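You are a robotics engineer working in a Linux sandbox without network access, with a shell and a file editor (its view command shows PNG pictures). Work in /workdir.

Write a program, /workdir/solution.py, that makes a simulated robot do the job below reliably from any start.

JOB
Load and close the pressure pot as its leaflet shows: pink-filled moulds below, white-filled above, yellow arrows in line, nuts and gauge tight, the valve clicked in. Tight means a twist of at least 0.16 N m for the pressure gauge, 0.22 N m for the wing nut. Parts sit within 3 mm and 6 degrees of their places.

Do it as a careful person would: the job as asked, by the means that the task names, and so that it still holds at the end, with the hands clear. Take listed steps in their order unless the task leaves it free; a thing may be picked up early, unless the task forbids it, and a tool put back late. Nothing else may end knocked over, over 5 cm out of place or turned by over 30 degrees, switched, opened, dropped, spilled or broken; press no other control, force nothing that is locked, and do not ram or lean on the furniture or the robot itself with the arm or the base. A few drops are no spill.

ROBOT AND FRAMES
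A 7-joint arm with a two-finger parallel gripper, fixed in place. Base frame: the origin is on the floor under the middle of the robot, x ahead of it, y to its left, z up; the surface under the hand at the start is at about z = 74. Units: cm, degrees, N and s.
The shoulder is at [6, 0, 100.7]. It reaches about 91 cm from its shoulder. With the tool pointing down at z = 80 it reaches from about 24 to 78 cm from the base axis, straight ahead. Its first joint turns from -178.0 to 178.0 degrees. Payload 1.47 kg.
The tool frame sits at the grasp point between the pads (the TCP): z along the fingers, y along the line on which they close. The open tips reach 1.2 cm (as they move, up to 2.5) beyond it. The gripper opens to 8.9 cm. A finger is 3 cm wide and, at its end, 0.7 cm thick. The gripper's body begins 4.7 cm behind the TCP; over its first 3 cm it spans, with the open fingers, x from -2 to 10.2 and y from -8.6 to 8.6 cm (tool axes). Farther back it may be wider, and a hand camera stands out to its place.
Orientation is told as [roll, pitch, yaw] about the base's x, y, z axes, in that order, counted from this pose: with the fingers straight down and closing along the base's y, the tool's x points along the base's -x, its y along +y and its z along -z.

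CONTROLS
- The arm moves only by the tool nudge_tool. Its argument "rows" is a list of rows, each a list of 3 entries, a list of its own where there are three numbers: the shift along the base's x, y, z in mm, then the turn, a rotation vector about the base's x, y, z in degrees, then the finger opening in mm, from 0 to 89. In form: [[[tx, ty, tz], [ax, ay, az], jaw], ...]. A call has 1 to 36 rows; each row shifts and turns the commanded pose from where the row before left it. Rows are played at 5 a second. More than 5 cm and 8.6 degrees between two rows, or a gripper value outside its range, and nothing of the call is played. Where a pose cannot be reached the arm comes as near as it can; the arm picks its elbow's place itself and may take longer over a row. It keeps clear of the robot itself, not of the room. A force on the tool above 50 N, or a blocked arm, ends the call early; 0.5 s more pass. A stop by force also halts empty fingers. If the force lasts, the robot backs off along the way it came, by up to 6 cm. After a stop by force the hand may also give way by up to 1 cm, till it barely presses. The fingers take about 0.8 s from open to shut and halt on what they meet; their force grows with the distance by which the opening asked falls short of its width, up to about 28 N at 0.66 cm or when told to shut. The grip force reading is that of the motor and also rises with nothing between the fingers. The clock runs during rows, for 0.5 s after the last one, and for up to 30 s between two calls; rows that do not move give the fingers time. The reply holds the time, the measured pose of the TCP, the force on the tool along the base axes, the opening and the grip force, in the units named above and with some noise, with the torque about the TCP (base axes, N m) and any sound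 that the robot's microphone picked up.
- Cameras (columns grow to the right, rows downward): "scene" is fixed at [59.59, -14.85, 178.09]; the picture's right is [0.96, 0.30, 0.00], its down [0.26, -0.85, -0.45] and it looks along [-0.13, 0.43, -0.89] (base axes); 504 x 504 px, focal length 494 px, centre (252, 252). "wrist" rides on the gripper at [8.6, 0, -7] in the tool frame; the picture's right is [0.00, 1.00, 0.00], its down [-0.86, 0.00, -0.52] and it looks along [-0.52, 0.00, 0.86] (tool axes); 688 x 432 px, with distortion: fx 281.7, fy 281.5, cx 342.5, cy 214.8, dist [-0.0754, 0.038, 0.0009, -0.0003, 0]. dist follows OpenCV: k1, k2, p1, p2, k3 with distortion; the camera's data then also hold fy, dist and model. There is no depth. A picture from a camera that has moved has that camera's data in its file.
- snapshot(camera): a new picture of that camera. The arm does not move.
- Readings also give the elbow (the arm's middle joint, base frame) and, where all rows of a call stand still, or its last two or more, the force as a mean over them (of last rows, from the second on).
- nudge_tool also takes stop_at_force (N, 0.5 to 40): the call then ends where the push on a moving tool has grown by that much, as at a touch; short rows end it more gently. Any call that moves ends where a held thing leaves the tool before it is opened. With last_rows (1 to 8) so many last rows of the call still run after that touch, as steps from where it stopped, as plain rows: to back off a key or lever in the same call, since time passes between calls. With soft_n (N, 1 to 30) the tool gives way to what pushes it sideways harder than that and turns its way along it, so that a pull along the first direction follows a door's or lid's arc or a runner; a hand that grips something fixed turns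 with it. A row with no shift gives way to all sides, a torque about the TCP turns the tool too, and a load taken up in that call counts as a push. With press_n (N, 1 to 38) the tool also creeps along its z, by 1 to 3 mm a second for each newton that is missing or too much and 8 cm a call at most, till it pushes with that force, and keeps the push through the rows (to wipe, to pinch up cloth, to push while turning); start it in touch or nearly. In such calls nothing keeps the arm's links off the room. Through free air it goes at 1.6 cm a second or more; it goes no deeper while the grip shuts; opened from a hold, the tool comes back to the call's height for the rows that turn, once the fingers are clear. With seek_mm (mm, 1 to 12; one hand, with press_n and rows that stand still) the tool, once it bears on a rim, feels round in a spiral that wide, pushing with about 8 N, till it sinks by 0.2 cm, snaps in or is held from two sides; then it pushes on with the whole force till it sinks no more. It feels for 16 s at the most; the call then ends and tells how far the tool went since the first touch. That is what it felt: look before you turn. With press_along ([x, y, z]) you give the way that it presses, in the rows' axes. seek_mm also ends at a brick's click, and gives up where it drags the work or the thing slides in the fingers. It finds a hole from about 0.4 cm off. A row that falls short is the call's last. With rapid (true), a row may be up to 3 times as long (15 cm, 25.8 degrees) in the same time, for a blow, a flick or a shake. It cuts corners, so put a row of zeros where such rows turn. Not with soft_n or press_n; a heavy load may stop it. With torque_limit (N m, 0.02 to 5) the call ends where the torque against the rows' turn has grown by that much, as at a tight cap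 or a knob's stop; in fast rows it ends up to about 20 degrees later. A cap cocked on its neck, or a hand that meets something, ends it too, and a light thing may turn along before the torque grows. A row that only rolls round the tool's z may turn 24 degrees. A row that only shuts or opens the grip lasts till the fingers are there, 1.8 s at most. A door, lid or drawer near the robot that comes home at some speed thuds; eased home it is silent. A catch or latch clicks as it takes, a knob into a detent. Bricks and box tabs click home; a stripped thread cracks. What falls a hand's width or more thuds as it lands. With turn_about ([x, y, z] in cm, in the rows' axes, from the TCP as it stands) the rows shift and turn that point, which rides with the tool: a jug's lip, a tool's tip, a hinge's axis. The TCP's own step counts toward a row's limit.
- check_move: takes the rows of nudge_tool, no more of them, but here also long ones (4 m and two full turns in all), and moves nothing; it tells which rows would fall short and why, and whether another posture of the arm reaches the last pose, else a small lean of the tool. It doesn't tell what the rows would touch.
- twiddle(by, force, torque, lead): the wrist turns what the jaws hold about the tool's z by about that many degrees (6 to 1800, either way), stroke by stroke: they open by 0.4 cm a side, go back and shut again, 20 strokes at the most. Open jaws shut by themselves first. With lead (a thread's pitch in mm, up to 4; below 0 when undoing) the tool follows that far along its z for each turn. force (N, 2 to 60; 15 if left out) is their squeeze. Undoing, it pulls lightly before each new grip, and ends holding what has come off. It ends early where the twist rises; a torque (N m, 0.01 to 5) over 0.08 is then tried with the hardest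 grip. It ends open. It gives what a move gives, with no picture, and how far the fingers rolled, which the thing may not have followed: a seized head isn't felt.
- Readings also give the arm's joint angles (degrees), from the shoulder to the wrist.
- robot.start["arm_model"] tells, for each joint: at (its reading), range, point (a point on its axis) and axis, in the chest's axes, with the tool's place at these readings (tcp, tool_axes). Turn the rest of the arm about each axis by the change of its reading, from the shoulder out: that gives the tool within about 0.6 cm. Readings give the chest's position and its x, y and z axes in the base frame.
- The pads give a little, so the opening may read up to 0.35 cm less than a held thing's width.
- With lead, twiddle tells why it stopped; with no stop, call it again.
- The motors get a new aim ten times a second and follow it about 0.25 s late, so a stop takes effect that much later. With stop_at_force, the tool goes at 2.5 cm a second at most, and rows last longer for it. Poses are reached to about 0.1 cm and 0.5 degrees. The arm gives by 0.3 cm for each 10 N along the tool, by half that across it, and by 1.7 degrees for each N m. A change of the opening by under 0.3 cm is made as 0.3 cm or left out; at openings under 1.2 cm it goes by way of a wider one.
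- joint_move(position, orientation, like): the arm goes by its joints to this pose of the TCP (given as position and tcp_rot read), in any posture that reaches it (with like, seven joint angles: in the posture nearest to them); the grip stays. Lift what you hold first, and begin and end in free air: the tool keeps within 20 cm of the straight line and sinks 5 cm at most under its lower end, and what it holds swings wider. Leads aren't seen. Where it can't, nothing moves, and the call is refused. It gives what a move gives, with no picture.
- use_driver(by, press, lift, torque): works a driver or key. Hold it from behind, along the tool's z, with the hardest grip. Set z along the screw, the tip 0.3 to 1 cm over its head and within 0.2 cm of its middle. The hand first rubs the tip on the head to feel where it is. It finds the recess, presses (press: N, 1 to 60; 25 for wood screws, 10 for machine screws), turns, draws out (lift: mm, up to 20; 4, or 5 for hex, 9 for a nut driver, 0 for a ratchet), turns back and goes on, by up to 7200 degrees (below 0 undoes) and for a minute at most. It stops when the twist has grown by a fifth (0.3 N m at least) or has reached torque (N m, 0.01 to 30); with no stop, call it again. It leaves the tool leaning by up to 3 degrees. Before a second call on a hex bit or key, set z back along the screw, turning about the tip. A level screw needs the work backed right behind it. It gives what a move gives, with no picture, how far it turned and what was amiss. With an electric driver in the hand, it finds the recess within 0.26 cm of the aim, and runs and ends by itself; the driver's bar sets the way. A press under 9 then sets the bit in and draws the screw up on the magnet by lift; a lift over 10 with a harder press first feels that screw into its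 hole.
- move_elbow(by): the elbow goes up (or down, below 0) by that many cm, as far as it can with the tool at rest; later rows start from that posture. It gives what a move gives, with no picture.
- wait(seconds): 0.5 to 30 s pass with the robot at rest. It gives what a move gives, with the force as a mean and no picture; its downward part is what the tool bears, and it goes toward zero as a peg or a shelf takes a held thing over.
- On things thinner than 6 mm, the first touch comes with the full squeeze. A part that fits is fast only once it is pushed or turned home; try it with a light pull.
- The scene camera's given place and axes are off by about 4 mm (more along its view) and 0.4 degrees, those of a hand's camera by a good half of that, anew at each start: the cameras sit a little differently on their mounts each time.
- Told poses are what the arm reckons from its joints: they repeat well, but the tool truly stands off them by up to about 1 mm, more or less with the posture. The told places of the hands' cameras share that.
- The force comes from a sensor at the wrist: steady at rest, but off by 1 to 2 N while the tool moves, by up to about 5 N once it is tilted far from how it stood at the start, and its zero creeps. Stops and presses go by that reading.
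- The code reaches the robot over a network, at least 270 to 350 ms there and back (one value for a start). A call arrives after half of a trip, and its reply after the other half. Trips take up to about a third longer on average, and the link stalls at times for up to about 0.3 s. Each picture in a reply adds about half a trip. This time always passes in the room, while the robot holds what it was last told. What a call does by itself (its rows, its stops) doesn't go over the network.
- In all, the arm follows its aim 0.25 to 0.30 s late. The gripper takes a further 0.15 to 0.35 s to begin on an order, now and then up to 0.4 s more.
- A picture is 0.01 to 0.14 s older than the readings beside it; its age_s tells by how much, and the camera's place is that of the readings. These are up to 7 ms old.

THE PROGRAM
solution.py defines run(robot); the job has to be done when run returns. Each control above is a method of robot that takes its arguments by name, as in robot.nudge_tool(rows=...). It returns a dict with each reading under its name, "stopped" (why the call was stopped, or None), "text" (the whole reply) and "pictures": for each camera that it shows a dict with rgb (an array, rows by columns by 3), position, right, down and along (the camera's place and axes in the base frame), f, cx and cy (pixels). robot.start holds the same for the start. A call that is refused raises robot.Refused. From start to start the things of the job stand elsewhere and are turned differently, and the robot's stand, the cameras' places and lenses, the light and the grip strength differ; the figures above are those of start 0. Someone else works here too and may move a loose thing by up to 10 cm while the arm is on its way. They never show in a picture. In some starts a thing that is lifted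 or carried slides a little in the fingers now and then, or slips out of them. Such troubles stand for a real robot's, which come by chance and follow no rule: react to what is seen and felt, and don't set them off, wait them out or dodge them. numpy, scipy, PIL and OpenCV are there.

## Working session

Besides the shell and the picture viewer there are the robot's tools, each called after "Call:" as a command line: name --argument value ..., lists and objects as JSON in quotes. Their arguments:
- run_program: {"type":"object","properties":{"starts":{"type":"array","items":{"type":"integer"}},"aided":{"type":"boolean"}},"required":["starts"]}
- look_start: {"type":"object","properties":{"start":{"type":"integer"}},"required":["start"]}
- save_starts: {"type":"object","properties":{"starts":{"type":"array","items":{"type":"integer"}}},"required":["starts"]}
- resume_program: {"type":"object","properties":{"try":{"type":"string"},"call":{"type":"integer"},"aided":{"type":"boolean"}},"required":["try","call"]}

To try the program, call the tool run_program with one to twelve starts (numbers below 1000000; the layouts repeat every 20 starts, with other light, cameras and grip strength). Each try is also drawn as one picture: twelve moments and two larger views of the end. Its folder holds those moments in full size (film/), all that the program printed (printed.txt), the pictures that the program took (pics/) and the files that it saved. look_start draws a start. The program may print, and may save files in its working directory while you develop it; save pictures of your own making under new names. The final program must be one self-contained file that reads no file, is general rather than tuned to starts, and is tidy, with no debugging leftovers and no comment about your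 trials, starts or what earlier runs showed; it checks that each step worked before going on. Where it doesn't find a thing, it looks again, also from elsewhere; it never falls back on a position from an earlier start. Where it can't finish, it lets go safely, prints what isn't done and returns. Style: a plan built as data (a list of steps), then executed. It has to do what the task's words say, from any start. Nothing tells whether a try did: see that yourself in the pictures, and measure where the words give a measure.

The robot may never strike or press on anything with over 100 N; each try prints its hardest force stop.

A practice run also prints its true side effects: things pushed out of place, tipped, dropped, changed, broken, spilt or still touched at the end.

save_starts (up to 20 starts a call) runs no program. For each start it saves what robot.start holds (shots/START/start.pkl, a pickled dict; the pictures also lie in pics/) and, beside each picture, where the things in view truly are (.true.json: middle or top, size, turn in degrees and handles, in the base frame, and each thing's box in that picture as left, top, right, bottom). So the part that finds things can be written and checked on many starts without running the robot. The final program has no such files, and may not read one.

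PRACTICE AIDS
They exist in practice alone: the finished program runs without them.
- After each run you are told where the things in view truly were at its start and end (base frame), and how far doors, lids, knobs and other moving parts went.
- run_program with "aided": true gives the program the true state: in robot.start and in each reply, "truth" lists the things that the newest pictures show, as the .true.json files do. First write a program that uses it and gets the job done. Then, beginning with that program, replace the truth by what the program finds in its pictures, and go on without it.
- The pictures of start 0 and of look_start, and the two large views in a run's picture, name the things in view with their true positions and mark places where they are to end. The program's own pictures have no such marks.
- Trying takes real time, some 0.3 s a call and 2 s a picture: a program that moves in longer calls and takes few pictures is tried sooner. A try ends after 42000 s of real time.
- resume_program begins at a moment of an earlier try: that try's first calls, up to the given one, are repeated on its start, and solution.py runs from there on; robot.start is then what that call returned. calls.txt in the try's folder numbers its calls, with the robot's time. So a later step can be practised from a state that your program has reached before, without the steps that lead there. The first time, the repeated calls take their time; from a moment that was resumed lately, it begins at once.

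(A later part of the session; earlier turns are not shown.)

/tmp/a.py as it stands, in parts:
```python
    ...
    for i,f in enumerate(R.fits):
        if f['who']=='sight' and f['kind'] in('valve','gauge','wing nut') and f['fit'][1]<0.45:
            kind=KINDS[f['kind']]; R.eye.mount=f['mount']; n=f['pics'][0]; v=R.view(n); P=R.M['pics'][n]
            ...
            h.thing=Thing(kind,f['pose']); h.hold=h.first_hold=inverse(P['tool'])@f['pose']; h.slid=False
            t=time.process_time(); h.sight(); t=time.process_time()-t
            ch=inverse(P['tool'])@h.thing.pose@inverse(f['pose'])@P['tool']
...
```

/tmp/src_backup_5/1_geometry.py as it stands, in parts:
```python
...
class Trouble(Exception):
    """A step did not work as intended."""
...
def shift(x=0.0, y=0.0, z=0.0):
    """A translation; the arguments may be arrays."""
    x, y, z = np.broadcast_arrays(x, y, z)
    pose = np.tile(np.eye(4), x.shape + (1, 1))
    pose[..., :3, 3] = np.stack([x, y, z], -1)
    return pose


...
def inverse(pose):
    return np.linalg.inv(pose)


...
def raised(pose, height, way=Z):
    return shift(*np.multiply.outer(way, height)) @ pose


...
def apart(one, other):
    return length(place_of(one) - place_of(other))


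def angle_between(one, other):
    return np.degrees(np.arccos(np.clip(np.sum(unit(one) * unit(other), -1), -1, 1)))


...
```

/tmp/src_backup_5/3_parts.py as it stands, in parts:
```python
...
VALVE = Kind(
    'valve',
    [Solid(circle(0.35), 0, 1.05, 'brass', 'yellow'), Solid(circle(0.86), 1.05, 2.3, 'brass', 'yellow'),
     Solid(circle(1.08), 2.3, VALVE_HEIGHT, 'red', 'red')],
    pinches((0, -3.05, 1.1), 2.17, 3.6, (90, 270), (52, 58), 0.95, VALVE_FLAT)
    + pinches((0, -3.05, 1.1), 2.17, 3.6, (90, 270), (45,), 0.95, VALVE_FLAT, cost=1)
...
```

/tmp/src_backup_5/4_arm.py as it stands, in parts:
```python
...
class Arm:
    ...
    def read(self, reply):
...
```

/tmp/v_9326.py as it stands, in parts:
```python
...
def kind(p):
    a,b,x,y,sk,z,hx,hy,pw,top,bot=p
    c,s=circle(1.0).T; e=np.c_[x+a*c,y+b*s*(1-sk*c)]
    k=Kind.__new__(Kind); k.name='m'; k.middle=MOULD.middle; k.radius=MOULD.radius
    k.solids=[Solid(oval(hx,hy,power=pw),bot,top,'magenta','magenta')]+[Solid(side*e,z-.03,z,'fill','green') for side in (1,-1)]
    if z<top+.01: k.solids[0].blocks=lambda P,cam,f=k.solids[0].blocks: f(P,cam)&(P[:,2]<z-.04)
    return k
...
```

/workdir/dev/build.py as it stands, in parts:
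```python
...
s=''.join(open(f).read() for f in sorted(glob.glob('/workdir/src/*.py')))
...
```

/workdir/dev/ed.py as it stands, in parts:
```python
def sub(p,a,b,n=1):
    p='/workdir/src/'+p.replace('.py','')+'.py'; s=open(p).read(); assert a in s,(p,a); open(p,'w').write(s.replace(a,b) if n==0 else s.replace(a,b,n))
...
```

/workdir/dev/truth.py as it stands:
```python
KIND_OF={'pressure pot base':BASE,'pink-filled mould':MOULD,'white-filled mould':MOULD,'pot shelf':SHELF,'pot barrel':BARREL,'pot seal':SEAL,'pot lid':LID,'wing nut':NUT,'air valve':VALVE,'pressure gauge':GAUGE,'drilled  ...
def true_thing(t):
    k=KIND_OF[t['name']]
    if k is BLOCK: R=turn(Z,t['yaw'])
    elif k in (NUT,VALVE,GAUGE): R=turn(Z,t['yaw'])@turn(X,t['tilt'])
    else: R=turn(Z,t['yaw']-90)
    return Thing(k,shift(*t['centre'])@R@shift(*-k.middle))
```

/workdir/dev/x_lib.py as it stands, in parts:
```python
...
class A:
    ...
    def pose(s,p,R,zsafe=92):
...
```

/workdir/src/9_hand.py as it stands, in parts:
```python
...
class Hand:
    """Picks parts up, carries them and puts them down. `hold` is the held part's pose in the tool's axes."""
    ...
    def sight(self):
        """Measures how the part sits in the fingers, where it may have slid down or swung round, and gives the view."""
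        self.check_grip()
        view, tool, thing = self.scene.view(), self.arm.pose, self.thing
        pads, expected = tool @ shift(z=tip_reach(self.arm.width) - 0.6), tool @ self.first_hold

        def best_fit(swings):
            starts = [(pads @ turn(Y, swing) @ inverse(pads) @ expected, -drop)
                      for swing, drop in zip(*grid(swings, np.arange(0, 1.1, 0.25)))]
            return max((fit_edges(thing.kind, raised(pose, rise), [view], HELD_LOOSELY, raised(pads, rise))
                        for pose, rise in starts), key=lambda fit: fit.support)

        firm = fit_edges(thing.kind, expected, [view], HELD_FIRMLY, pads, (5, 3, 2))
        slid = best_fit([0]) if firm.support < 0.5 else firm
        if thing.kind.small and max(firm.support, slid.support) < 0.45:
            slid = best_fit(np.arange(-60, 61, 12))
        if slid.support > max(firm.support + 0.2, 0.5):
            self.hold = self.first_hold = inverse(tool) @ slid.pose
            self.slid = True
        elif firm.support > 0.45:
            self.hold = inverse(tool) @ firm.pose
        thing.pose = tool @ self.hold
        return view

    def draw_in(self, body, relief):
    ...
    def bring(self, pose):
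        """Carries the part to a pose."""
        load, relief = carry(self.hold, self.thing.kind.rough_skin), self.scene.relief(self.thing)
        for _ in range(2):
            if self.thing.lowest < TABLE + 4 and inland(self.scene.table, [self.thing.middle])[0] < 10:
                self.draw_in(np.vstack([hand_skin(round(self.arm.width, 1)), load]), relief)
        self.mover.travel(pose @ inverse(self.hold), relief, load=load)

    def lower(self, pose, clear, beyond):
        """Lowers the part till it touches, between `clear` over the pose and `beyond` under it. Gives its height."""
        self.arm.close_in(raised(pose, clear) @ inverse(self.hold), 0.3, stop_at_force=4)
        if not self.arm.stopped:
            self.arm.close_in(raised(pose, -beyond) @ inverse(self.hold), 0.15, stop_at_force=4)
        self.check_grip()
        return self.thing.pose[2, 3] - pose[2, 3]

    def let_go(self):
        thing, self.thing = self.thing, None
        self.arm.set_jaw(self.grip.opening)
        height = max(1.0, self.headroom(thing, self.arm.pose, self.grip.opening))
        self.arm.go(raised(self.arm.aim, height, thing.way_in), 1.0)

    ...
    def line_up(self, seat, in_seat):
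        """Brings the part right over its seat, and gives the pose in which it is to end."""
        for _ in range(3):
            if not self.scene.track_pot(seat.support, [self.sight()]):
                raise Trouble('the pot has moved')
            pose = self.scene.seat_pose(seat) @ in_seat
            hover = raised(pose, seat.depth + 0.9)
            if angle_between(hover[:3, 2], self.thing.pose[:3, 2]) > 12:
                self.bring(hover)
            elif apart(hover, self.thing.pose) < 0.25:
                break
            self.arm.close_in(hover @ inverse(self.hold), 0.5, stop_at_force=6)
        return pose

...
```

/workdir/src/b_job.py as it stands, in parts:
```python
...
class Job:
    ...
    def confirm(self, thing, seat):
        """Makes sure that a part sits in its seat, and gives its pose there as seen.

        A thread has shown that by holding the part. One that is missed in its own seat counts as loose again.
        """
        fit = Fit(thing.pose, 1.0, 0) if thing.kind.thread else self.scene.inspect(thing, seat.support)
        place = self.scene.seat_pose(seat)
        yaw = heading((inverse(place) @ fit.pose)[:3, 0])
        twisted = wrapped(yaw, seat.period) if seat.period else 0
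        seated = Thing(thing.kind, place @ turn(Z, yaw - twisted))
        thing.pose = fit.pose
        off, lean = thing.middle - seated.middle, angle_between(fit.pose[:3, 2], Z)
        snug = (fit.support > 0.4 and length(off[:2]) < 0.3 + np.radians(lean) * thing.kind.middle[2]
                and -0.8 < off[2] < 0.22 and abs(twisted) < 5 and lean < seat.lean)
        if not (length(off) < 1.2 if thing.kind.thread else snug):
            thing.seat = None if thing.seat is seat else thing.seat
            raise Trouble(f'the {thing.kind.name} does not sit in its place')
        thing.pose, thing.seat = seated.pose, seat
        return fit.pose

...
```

```bash
cd /workdir && sed -i "s/and f\['fit'\]\[1\]<0.45:/and f['fit'][1]<0.45 and f['pics'][0] in R.files:/" /tmp/a.py && cat /tmp/a.py | dev/v
```

```text
/028_start259 104 wing nut firm0.40 slid True s0.72 [-1.  1.  4.] [ 0.02 -0.07  0.06] 0.1s [-0.03 -0.06  0.01]
/031_start400 113 wing nut firm0.45 slid True s0.70 [ 1. -1. -0.] [-0.11  0.05 -0.19] 0.1s [-0.1   0.1  -0.22]
/031_start547 76 wing nut firm0.35 slid True s0.79 [ 1. -0.  0.] [ 0.06 -0.13 -0.07] 0.1s [ 0.02 -0.04 -0.03]
/033_start608 126 wing nut firm0.35 slid True s0.89 [ 2. -3. -5.] [ 0.09 -0.09 -0.08] 0.1s None
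/033_start608 180 gauge firm0.44 slid True s0.94 [ 1.  0. -0.] [ 0.08 -0.08 -0.09] 0.1s None
/033_start629 127 valve firm0.45 slid True s0.84 [-1.  1.  0.] [-0.11  0.09 -0.27] 0.1s None
/033_start629 128 valve firm0.43 slid True s0.69 [-1. -1. -0.] [-0.04  0.14 -0.11] 0.1s None
/033_start629 139 gauge firm0.45 slid True s0.80 [ 0. -1.  0.] [ 0.25 -0.13 -0.07] 0.1s None
/033_start692 141 gauge firm0.28 slid False s0.33 [0. 0. 0.] [ 0.  0. -0.] 0.5s None
/033_start734 136 gauge firm0.38 slid True s0.73 [ 1. -2. -1.] [-0.06 -0.1  -0.06] 0.1s None
/035_start776 111 wing nut firm0.40 slid True s0.61 [-1. -1.  0.] [ 0.1   0.01 -0.04] 0.1s None
/035_start776 134 valve firm0.32 slid True s0.77 [ 1. -0. -0.] [ 0.04  0.06 -0.28] 0.1s None
/035_start880 170 valve firm0.19 slid True s0.63 [ 0. -1. -0.] [-0.08  0.08 -0.49] 0.1s None
036_start1026 196 gauge firm0.43 slid True s0.83 [ 0. -1.  0.] [ 0.23 -0.17 -0.55] 0.1s None
/036_start938 165 valve firm0.16 slid True s0.76 [ -1. -28.   0.] [ 0.08 -0.14 -0.34] 0.5s None
/036_start938 166 valve firm0.08 slid True s0.73 [ -0. -72.   0.] [-0.14  0.08  0.07] 0.5s None
/036_start938 228 gauge firm0.02 slid True s0.70 [-0. -1. -0.] [-0.01 -0.05 -0.77] 0.1s None
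```

View /workdir/view/a.png

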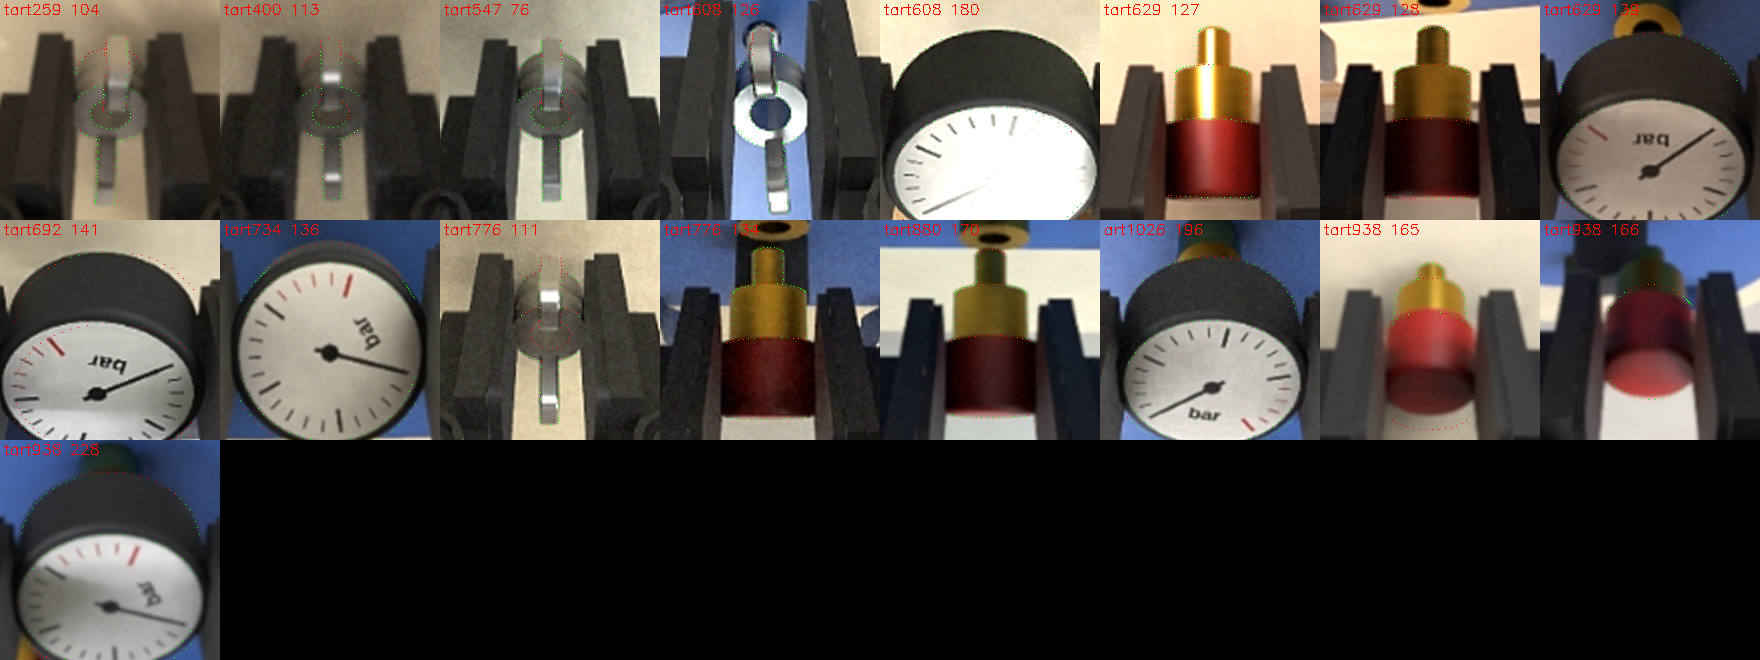

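```bash
cd /workdir && cat > /tmp/e.py <<'E'
exec(open('/workdir/dev/ed.py').read())
sub('9_hand.py','''        if thing.kind.small and max(firm.support, slid.support) < 0.45:
            slid = best_fit(np.arange(-60, 61, 12))
        if slid.support > max(firm.support + 0.2, 0.5):
''','''        better = max(firm.support + 0.2, 0.5)
        if slid.support > better:
''')
sub('9_hand.py','''            self.hold = inverse(tool) @ firm.pose
''','''            self.hold = inverse(tool) @ firm.pose
        elif thing.kind.small and best_fit([-60, -45, -30, -15, 15, 30, 45, 60]).support > better + 0.05:
            raise Trouble(f'the {thing.kind.name} has swung round in the fingers')
''')
sub('9_hand.py','''            if angle_between(hover[:3, 2], self.thing.pose[:3, 2]) > 12:
                self.bring(hover)
            elif apart(''','''            if apart(''')
sub('b_job.py','-0.8 < off[2] < 0.22','-0.85 < off[2] < 0.22')
E
python3 /tmp/e.py && python3 dev/build.py && sed -i 's/t=time.process_time(); h.sight(); t=time.process_time()-t/t=time.process_time(); print(attempt(types.SimpleNamespace(Refused=Trouble),h.sight),end=" "); t=time.process_time()-t/' /tmp/a.py && cat /tmp/a.py | dev/v | cut -c1-110; cat dev/build.py; grep -n "^STEP 2[23]" runs/036_start938/log.txt; sed -n '1150,1153p' runs/036_start938/calls.txt | cut -c1-200
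```

```text
None /028_start259 104 wing nut firm0.40 slid True s0.72 [-1.  1.  4.] [ 0.02 -0.07  0.06] 0.1s [-0.03 -0.06  
None /031_start400 113 wing nut firm0.45 slid True s0.70 [ 1. -1. -0.] [-0.11  0.05 -0.19] 0.1s [-0.1   0.1  -
None /031_start547 76 wing nut firm0.35 slid True s0.79 [ 1. -0.  0.] [ 0.06 -0.13 -0.07] 0.1s [ 0.02 -0.04 -0
None /033_start608 126 wing nut firm0.35 slid True s0.89 [ 2. -3. -5.] [ 0.09 -0.09 -0.08] 0.1s None
None /033_start608 180 gauge firm0.44 slid True s0.94 [ 1.  0. -0.] [ 0.08 -0.08 -0.09] 0.1s None
None /033_start629 127 valve firm0.45 slid True s0.84 [-1.  1.  0.] [-0.11  0.09 -0.27] 0.1s None
None /033_start629 128 valve firm0.43 slid True s0.69 [-1. -1. -0.] [-0.04  0.14 -0.11] 0.1s None
None /033_start629 139 gauge firm0.45 slid True s0.80 [ 0. -1.  0.] [ 0.25 -0.13 -0.07] 0.1s None
None /033_start692 141 gauge firm0.28 slid False s0.33 [0. 0. 0.] [ 0.  0. -0.] 0.4s None
None /033_start734 136 gauge firm0.38 slid True s0.73 [ 1. -2. -1.] [-0.06 -0.1  -0.06] 0.1s None
None /035_start776 111 wing nut firm0.40 slid True s0.61 [-1. -1.  0.] [ 0.1   0.01 -0.04] 0.1s None
None /035_start776 134 valve firm0.32 slid True s0.77 [ 1. -0. -0.] [ 0.04  0.06 -0.28] 0.1s None
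None /035_start880 170 valve firm0.19 slid True s0.63 [ 0. -1. -0.] [-0.08  0.08 -0.49] 0.1s None
None 036_start1026 196 gauge firm0.43 slid True s0.83 [ 0. -1.  0.] [ 0.23 -0.17 -0.55] 0.1s None
the valve has swung round in the fingers /036_start938 165 valve firm0.16 slid False s0.18 [ 0. -0. -0.] [0. 0
the valve has swung round in the fingers /036_start938 166 valve firm0.08 slid False s0.09 [-0.  0.  0.] [0. 0
None /036_start938 228 gauge firm0.02 slid True s0.70 [-0. -1. -0.] [-0.01 -0.05 -0.77] 0.1s None
#!/usr/bin/env python3
"""build.py [final] [last=N] [from=RUN:STEP]"""
import sys,glob,pickle,json,numpy as np
a=dict(x.split('=') if '=' in x else (x,1) for x in sys.argv[1:])
s=''.join(open(f).read() for f in sorted(glob.glob('/workdir/src/*.py')))
if 'final' not in a:
    st=None; call=0
    if 'from' in a:
        r,i=a['from'].split(':'); d=glob.glob(f'/workdir/runs/{r}*')[0]; st=pickle.load(open(d+'/meta.pkl','rb'))['states'][int(i)]; call=st['call']; print('resume',d.split('/')[-1],'call',call)
        st=json.loads(json.dumps(st,default=lambda o:o.tolist()))
    s+='\n\nSTATE=%r\nCALL0=%d\nLAST=%s\n'%(st,call,a.get('last',99))+open('/workdir/dev/truth.py').read()+open('/workdir/dev/shim.py').read()
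    if 'extra' in a: s+=open(a['extra']).read()
compile(s,'s','exec'); open('/workdir/solution.py','w').write(s)
1709:STEP 22 put the valve in its port call 1134 t2189 cpu91 mb278
1762:STEP 23 press the valve till it clicks call 1169 t2264 cpu93 mb278
1150 2223.4 s wait
1151 2225.4 s nudge_tool
1152 2225.8 s snapshot
1153 2227.1 s nudge_tool
```

```bash
cd /workdir && python3 dev/build.py from=036_start938:22
```

```text
resume 036_start938 call 1134
```

Call:
resume_program --try "036_start938" --call 1134

```text
start 938: the program ran to its end; ended at 2483 s after 129 calls; force stops 0; side effects: none; picture: runs/037_start938/film.png
truly, at the start (base frame, cm): pressure pot base middle [43.2, 38.8, 79.4], turned -43.0 degrees; pot shelf middle [21.1, 31.6, 76.9], turned -44.0 degrees; pink-filled mould middle [1.4, 50.6, 74.8], turned 29.0 degrees; pink-filled mould middle [60.6, 32.6, 74.8], turned -116.0 degrees; white-filled mould middle [29.5, 18.5, 74.8], turned -46.0 degrees; white-filled mould middle [36.1, 25.3, 74.8], turned -67.0 degrees; pot barrel middle [29.7, 51.6, 77.7], turned 45.0 degrees; pot seal middle [12.5, 69.0, 74.5], turned -64.0 degrees; pot lid middle [47.8, 12.7, 75.4], turned 45.0 degrees; pressure gauge middle [55.4, 24.5, 76.7], turned -45.0 degrees; air valve middle [62.7, 8.0, 75.1], turned -148.0 degrees; wing nut middle [71.5, 22.5, 74.8], turned -35.0 degrees; wing nut middle [69.8, 4.0, 74.8], turned -40.0 degrees; wing nut middle [57.8, 2.1, 74.8], turned 94.0 degrees; wing nut middle [64.0, -0.8, 74.8], turned 173.0 degrees
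truly, at the end (base frame, cm): pressure pot base middle [43.1, 38.8, 79.4], turned -43.0 degrees; pot shelf middle [43.6, 39.3, 78.7], turned 137.0 degrees; pink-filled mould middle [41.3, 36.8, 76.6], turned -43.0 degrees; pot barrel middle [43.6, 39.4, 78.9], turned 35.0 degrees; pot seal middle [43.5, 39.5, 82.5], turned -93.0 degrees; pot lid middle [43.7, 39.3, 84.5], turned -43.0 degrees; pressure gauge middle [40.3, 42.5, 86.1], turned -173.0 degrees; air valve middle [47.0, 36.1, 85.9], turned -32.0 degrees; wing nut middle [45.3, 29.7, 84.8], turned 5.0 degrees; wing nut middle [53.2, 38.1, 84.8], turned 65.0 degrees; wing nut middle [41.9, 48.9, 84.8], turned -85.0 degrees; wing nut middle [33.9, 40.4, 84.8], turned -88.0 degrees; pressure pot leaflet middle [66.3, 50.8, 87.3], turned -48.0 degrees; drilled block middle [57.6, 22.3, 74.9], turned -45.0 degrees
The pressure pot is loaded and closed. []
```

```bash
cd /workdir && python3 dev/build.py from=036_start938:23
```

```text
resume 036_start938 call 1169
```

Call:
resume_program --try "036_start938" --call 1169

```text
start 938: the program ran to its end; ended at 2457 s after 89 calls; force stops 0; side effects: none; picture: runs/038_start938/film.png
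truly, at the start (base frame, cm): pressure pot base middle [43.2, 38.8, 79.4], turned -43.0 degrees; pot shelf middle [21.1, 31.6, 76.9], turned -44.0 degrees; pink-filled mould middle [1.4, 50.6, 74.8], turned 29.0 degrees; pink-filled mould middle [60.6, 32.6, 74.8], turned -116.0 degrees; white-filled mould middle [29.5, 18.5, 74.8], turned -46.0 degrees; white-filled mould middle [36.1, 25.3, 74.8], turned -67.0 degrees; pot barrel middle [29.7, 51.6, 77.7], turned 45.0 degrees; pot seal middle [12.5, 69.0, 74.5], turned -64.0 degrees; pot lid middle [47.8, 12.7, 75.4], turned 45.0 degrees; pressure gauge middle [55.4, 24.5, 76.7], turned -45.0 degrees; air valve middle [62.7, 8.0, 75.1], turned -148.0 degrees; wing nut middle [71.5, 22.5, 74.8], turned -35.0 degrees; wing nut middle [69.8, 4.0, 74.8], turned -40.0 degrees; wing nut middle [57.8, 2.1, 74.8], turned 94.0 degrees; wing nut middle [64.0, -0.8, 74.8], turned 173.0 degrees
truly, at the end (base frame, cm): pressure pot base middle [43.1, 38.8, 79.4], turned -43.0 degrees; pot shelf middle [43.6, 39.3, 78.7], turned 137.0 degrees; pink-filled mould middle [41.3, 36.8, 76.6], turned -43.0 degrees; pot barrel middle [43.6, 39.4, 78.9], turned 35.0 degrees; pot seal middle [43.5, 39.5, 82.5], turned -93.0 degrees; pot lid middle [43.7, 39.3, 84.5], turned -43.0 degrees; pressure gauge middle [40.3, 42.5, 86.1], turned 131.0 degrees; air valve middle [47.0, 36.1, 85.9], turned -34.0 degrees; wing nut middle [45.2, 29.7, 84.8], turned 5.0 degrees; wing nut middle [53.2, 38.1, 84.8], turned 65.0 degrees; wing nut middle [41.9, 48.9, 84.8], turned -85.0 degrees; wing nut middle [33.9, 40.4, 84.8], turned -88.0 degrees; pressure pot leaflet middle [66.3, 50.8, 87.3], turned -48.0 degrees; drilled block middle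 [57.6, 22.3, 74.9], turned -45.0 degrees
The pressure pot is loaded and closed. []
```

```bash
cd /workdir && dev/lg 038_start938 23 23 c | cut -c1-170 | head -90
```

```text
STEP 23 press the valve till it clicks call 1169 t0 cpu1 mb100
   c1170 2278s joint  > (48.06 35.79 95.81) F(.4 .2 -.2) Tz0.00 w8.88  
   c1172 2282s joint  > (46.72 37.28 95.78) F(.4 -.1 -.4) Tz-.01 w8.88  
  fit#0 track_pot lid [1171, 1173] s0.93 n364 d(.01 .02 0) (0 0 0) 
  fit#1 inspect valve [1171, 1173] s0.78 n191 d(-.14 .07 -.09) (-3.8 -11.0 3.4) 
 = inspect s0.77 tilt11.6
 = confirm valve off(-.15 .06 -.09)
 > press_valve valve
 > touch
   c1174 2284s joint  > (46.30 36.38 92.10) F(.6 .2 -.5) Tz0.00 w8.88  
   c1175 2286s nudge 1r (0 0 0) 0° j0  > (46.35 36.38 92.12) F(.4 .3 -.5) Tz-.01 w0.00  
   c1176 2287s nudge 1r (.4 -.3 -8.4) 0° j0  > (46.44 36.28 91.32) F(.4 .5 -.1) Tz0.00 w0.00  
   c1177 2290s nudge 17r (-.5 .7 -13.4) 0° j0 {sf4} > (46.47 36.33 90.88) F(.8 .1 .7) Tz0.00 w0.00 STOPF10
 = touch .295 tilt 0
   c1178 2291s nudge 1r (4.4 -1.5 -2.2) 0° j0  > (46.89 36.15 90.81) F(.2 -.1 2.6) Tz0.00 w0.00  
   c1179 2292s nudge 1r (.2 .3 -2.2) 0° j0  > (46.96 36.23 90.84) F(-.5 -.2 6.1) Tz-.01 w0.00  
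   c1180 2293s nudge 1r (-.5 -.5 -2.2) 0° j0  > (47.00 36.28 90.84) F(-.2 .2 8.4) Tz-.02 w0.00  
   c1181 2294s nudge 1r (-.9 -1.0 -2.2) 0° j0  > (46.94 36.20 90.81) F(-.2 -.4 10.3) Tz0.00 w0.00  
   c1182 2295s nudge 1r (-.3 -.2 -2.2) 0° j0  > (46.94 36.18 90.75) F(-.7 -.8 13.3) Tz0.00 w0.00  
   c1183 2296s nudge 1r (-.3 0 -2.2) 0° j0  > (46.98 36.22 90.73) F(-.6 -.8 15.8) Tz0.00 w0.00  
   c1184 2297s nudge 1r (-.7 -.4 -2.2) 0° j0  > (46.95 36.23 90.72) F(-.5 -1.1 18.5) Tz0.00 w0.00  
   c1185 2298s nudge 1r (-.4 -.5 -2.2) 0° j0  > (46.90 36.19 90.65) F(-.4 -1.6 21.0) Tz0.00 w0.00  
   c1186 2300s nudge 1r (.1 -.1 -2.2) 0° j0  > (46.88 36.15 90.26) F(-2.0 -2.9 20.4) Tz0.00 w0.00  heard: snap
   c1187 2301s nudge 1r (.3 .3 -2.2) 0° j0  > (46.88 36.14 90.26) F(-3.7 -3.5 23.2) Tz-.01 w0.00  
   c1188 2302s nudge 1r (.3 .4 -2.2) 0° j0  > (46.89 36.15 90.25) F(-4.8 -5.8 26.7) Tz0.01 w0.00  
   c1189 2303s nudge 1r (.2 .3 -2.2) 0° j0  > (46.90 36.17 90.25) F(-6.0 -7.0 29.8) Tz0.00 w0.00  
   c1190 2304s nudge 3r (2.0 1.7 20.1) 1° j0  > (46.89 36.15 90.27) F(-.4 -1.6 3.0) Tz0.00 w0.00  
   c1191 2306s nudge 3r (0 0 25.0) 0° j0  > (46.84 36.16 92.77) F(.3 .1 -.6) Tz-.01 w0.00  
 = press_valve None 0
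   c1192 2308s nudge 1r (0 0 0) 0° j89  > (46.85 36.17 92.75) F(.3 .1 -.5) Tz-.01 w8.88  
   c1193 2312s joint  > (48.00 35.83 95.79) F(.5 .1 -.4) Tz0.00 w8.88  
   c1195 2316s joint  > (46.65 37.37 95.84) F(.4 -.2 -.7) Tz0.00 w8.88  
  fit#2 track_pot lid [1194, 1196] s0.93 n359 d(0 -.01 0) (0 0 0) 
  fit#3 inspect valve [1194, 1196] s0.82 n183 d(-.02 -.02 -.61) (-.1 .5 -.1) 
 = inspect s0.81 tilt0.5
 = confirm valve off(-.02 0 -.13)
```

```bash
cd /workdir && cat > /tmp/x_valve.py <<'E'

_fi=Hand.fit_in; _once=[]
def _fi2(s,pose,seat):
    if seat.kind is VALVE and not _once:
        _once.append(1); p=shift(-1.3,-1.0,0)@pose; s.bring(raised(p,1.5)); s.lower(p,0.9,1.0); s.let_go(); s.thing=None
        [t for t in s.scene.things if t.kind is VALVE][0].pose=pose; return
    return _fi(s,pose,seat)
Hand.fit_in=_fi2
E
python3 dev/build.py from=036_start938:22 last=23 extra=/tmp/x_valve.py
```

```text
resume 036_start938 call 1134
```

Call:
resume_program --try "036_start938" --call 1134

```text
start 938: the program ran to its end; ended at 2425 s after 118 calls; force stops 0; side effects: none; picture: runs/039_start938/film.png
truly, at the start (base frame, cm): pressure pot base middle [43.2, 38.8, 79.4], turned -43.0 degrees; pot shelf middle [21.1, 31.6, 76.9], turned -44.0 degrees; pink-filled mould middle [1.4, 50.6, 74.8], turned 29.0 degrees; pink-filled mould middle [60.6, 32.6, 74.8], turned -116.0 degrees; white-filled mould middle [29.5, 18.5, 74.8], turned -46.0 degrees; white-filled mould middle [36.1, 25.3, 74.8], turned -67.0 degrees; pot barrel middle [29.7, 51.6, 77.7], turned 45.0 degrees; pot seal middle [12.5, 69.0, 74.5], turned -64.0 degrees; pot lid middle [47.8, 12.7, 75.4], turned 45.0 degrees; pressure gauge middle [55.4, 24.5, 76.7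], turned -45.0 degrees; air valve middle [62.7, 8.0, 75.1], turned -148.0 degrees; wing nut middle [71.5, 22.5, 74.8], turned -35.0 degrees; wing nut middle [69.8, 4.0, 74.8], turned -40.0 degrees; wing nut middle [57.8, 2.1, 74.8], turned 94.0 degrees; wing nut middle [64.0, -0.8, 74.8], turned 173.0 degrees
truly, at the end (base frame, cm): pressure pot base middle [43.2, 38.9, 79.4], turned -43.0 degrees; pot shelf middle [43.6, 39.3, 78.7], turned 137.0 degrees; pink-filled mould middle [41.3, 36.8, 76.6], turned -43.0 degrees; pot barrel middle [43.6, 39.4, 78.9], turned 35.0 degrees; pot seal middle [43.6, 39.5, 82.5], turned -93.0 degrees; pot lid middle [43.7, 39.3, 84.5], turned -43.0 degrees; pressure gauge middle [55.4, 24.5, 76.7], turned -45.0 degrees; air valve middle [47.0, 36.1, 85.9], turned -39.0 degrees; wing nut middle [45.3, 29.7, 84.8], turned 4.0 degrees; wing nut middle [53.2, 38.1, 84.8], turned 65.0 degrees; wing nut middle [41.9, 48.9, 84.8], turned -85.0 degrees; wing nut middle [33.9, 40.4, 84.8], turned -88.0 degrees; pressure pot leaflet middle [66.3, 50.8, 87.3], turned -48.0 degrees; drilled block middle [57.6, 22.3, 74.9], turned -45.0 degrees
Stopped: dev stop. Not done: put the gauge in its port; screw the gaug ['22:the valve does not sit in its place']
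```

```bash
cd /workdir && dev/lg 039_start938 22 23 | grep -v "fit#.*search_round" | cut -c1-150 | head -70
```

```text
STEP 22 put the valve in its port call 1134 t0 cpu0 mb100
 = locate (62.61 8.08 75.10) pink0.00 err()
 = next_carry w2.2 final1 tilt 52>38
  fit#1 pick valve [1145] s0.94 n122 d(.02 -.02 0) (0 0 -.2) 
 = lower -.34
  fit#2 track_pot lid [1164, 1166] s0.95 n364 d(.04 -.10 0) (0 0 0) 
  fit#3 inspect valve [1164, 1166] s0.38 n187 d(.02 -.11 -.69) (.6 -1.6 .5) 
 = inspect s0.00 tilt1.7
!! TROUBLE the valve does not sit in its place
 > put_back
 > find_pot
  fit#4 track_pot lid [1169, 1171] s0.99 n388 d(.03 .03 0) (0 0 -.1) 
 = search_round True (43.70 35.36 84.79) tilt92 fallen1
 = locate (43.70 35.36 84.79) pink0.00 err()
 = next_carry w2.2 final0 tilt 13>15
  fit#28 pick valve [1180] s0.74 n126 d(.08 .09 0) (0 0 .1) 
 > set_down
 = lower -.00
 = locate (21.09 46.27 75.10) pink0.00 err()
 = next_carry w2.2 final1 tilt 52>38
  fit#29 pick valve [1203] s0.95 n122 d(-.02 .02 0) (0 0 -.1) 
 > fit_in valve
  fit#30 sight valve [1210] s0.49 n90 d(-.04 -.03 -.05) (.4 0 .4) 
  SLID (-.21 -.13 .14) err ()
  fit#31 sight valve [1215] s0.77 n90 d(.06 -.05 -.08) (-.6 -.5 .1) 
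  fit#32 track_pot lid [1215] s0.78 n158 d(.07 -.02 0) (0 0 .3) 
 = lower .48
 > feel_in
 = feel_in True -.04
  fit#33 track_pot lid [1223, 1225] s0.95 n357 d(-.11 .02 0) (0 0 -.2) 
  fit#34 inspect valve [1223, 1225] s0.82 n188 d(-.05 .03 .04) (5.3 5.9 -2.6) 
 = inspect s0.80 tilt8.6
 = confirm valve off(-.02 .05 0)
STEP 23 press the valve till it clicks call 1225 t2382 cpu7 mb202
  fit#35 track_pot lid [1227, 1229] s0.93 n359 d(0 -.01 0) (0 0 .1) 
  fit#36 inspect valve [1227, 1229] s0.86 n188 d(-.04 .05 .01) (7.1 6.4 -3.7) 
 = inspect s0.82 tilt9.5
 = confirm valve off(-.04 .05 .01)
 > press_valve valve
 > touch
 = touch .156 tilt 0
 = press_valve None 0
  fit#37 track_pot lid [1250, 1252] s0.92 n360 d(0 0 0) (0 0 0) 
  fit#38 inspect valve [1250, 1252] s0.83 n181 d(-.05 0 -.63) (.3 .6 -2.7) 
 = inspect s0.81 tilt0.7
 = confirm valve off(-.05 0 -.15)
Stopped: dev stop. Not done: put the gauge in its port; screw the gauge tight; take the hand away
```

```bash
cd /workdir && python3 dev/build.py && df -h /workdir | tail -1
```

```text
/dev/vda        252G  5.4G   76G   7% /
```

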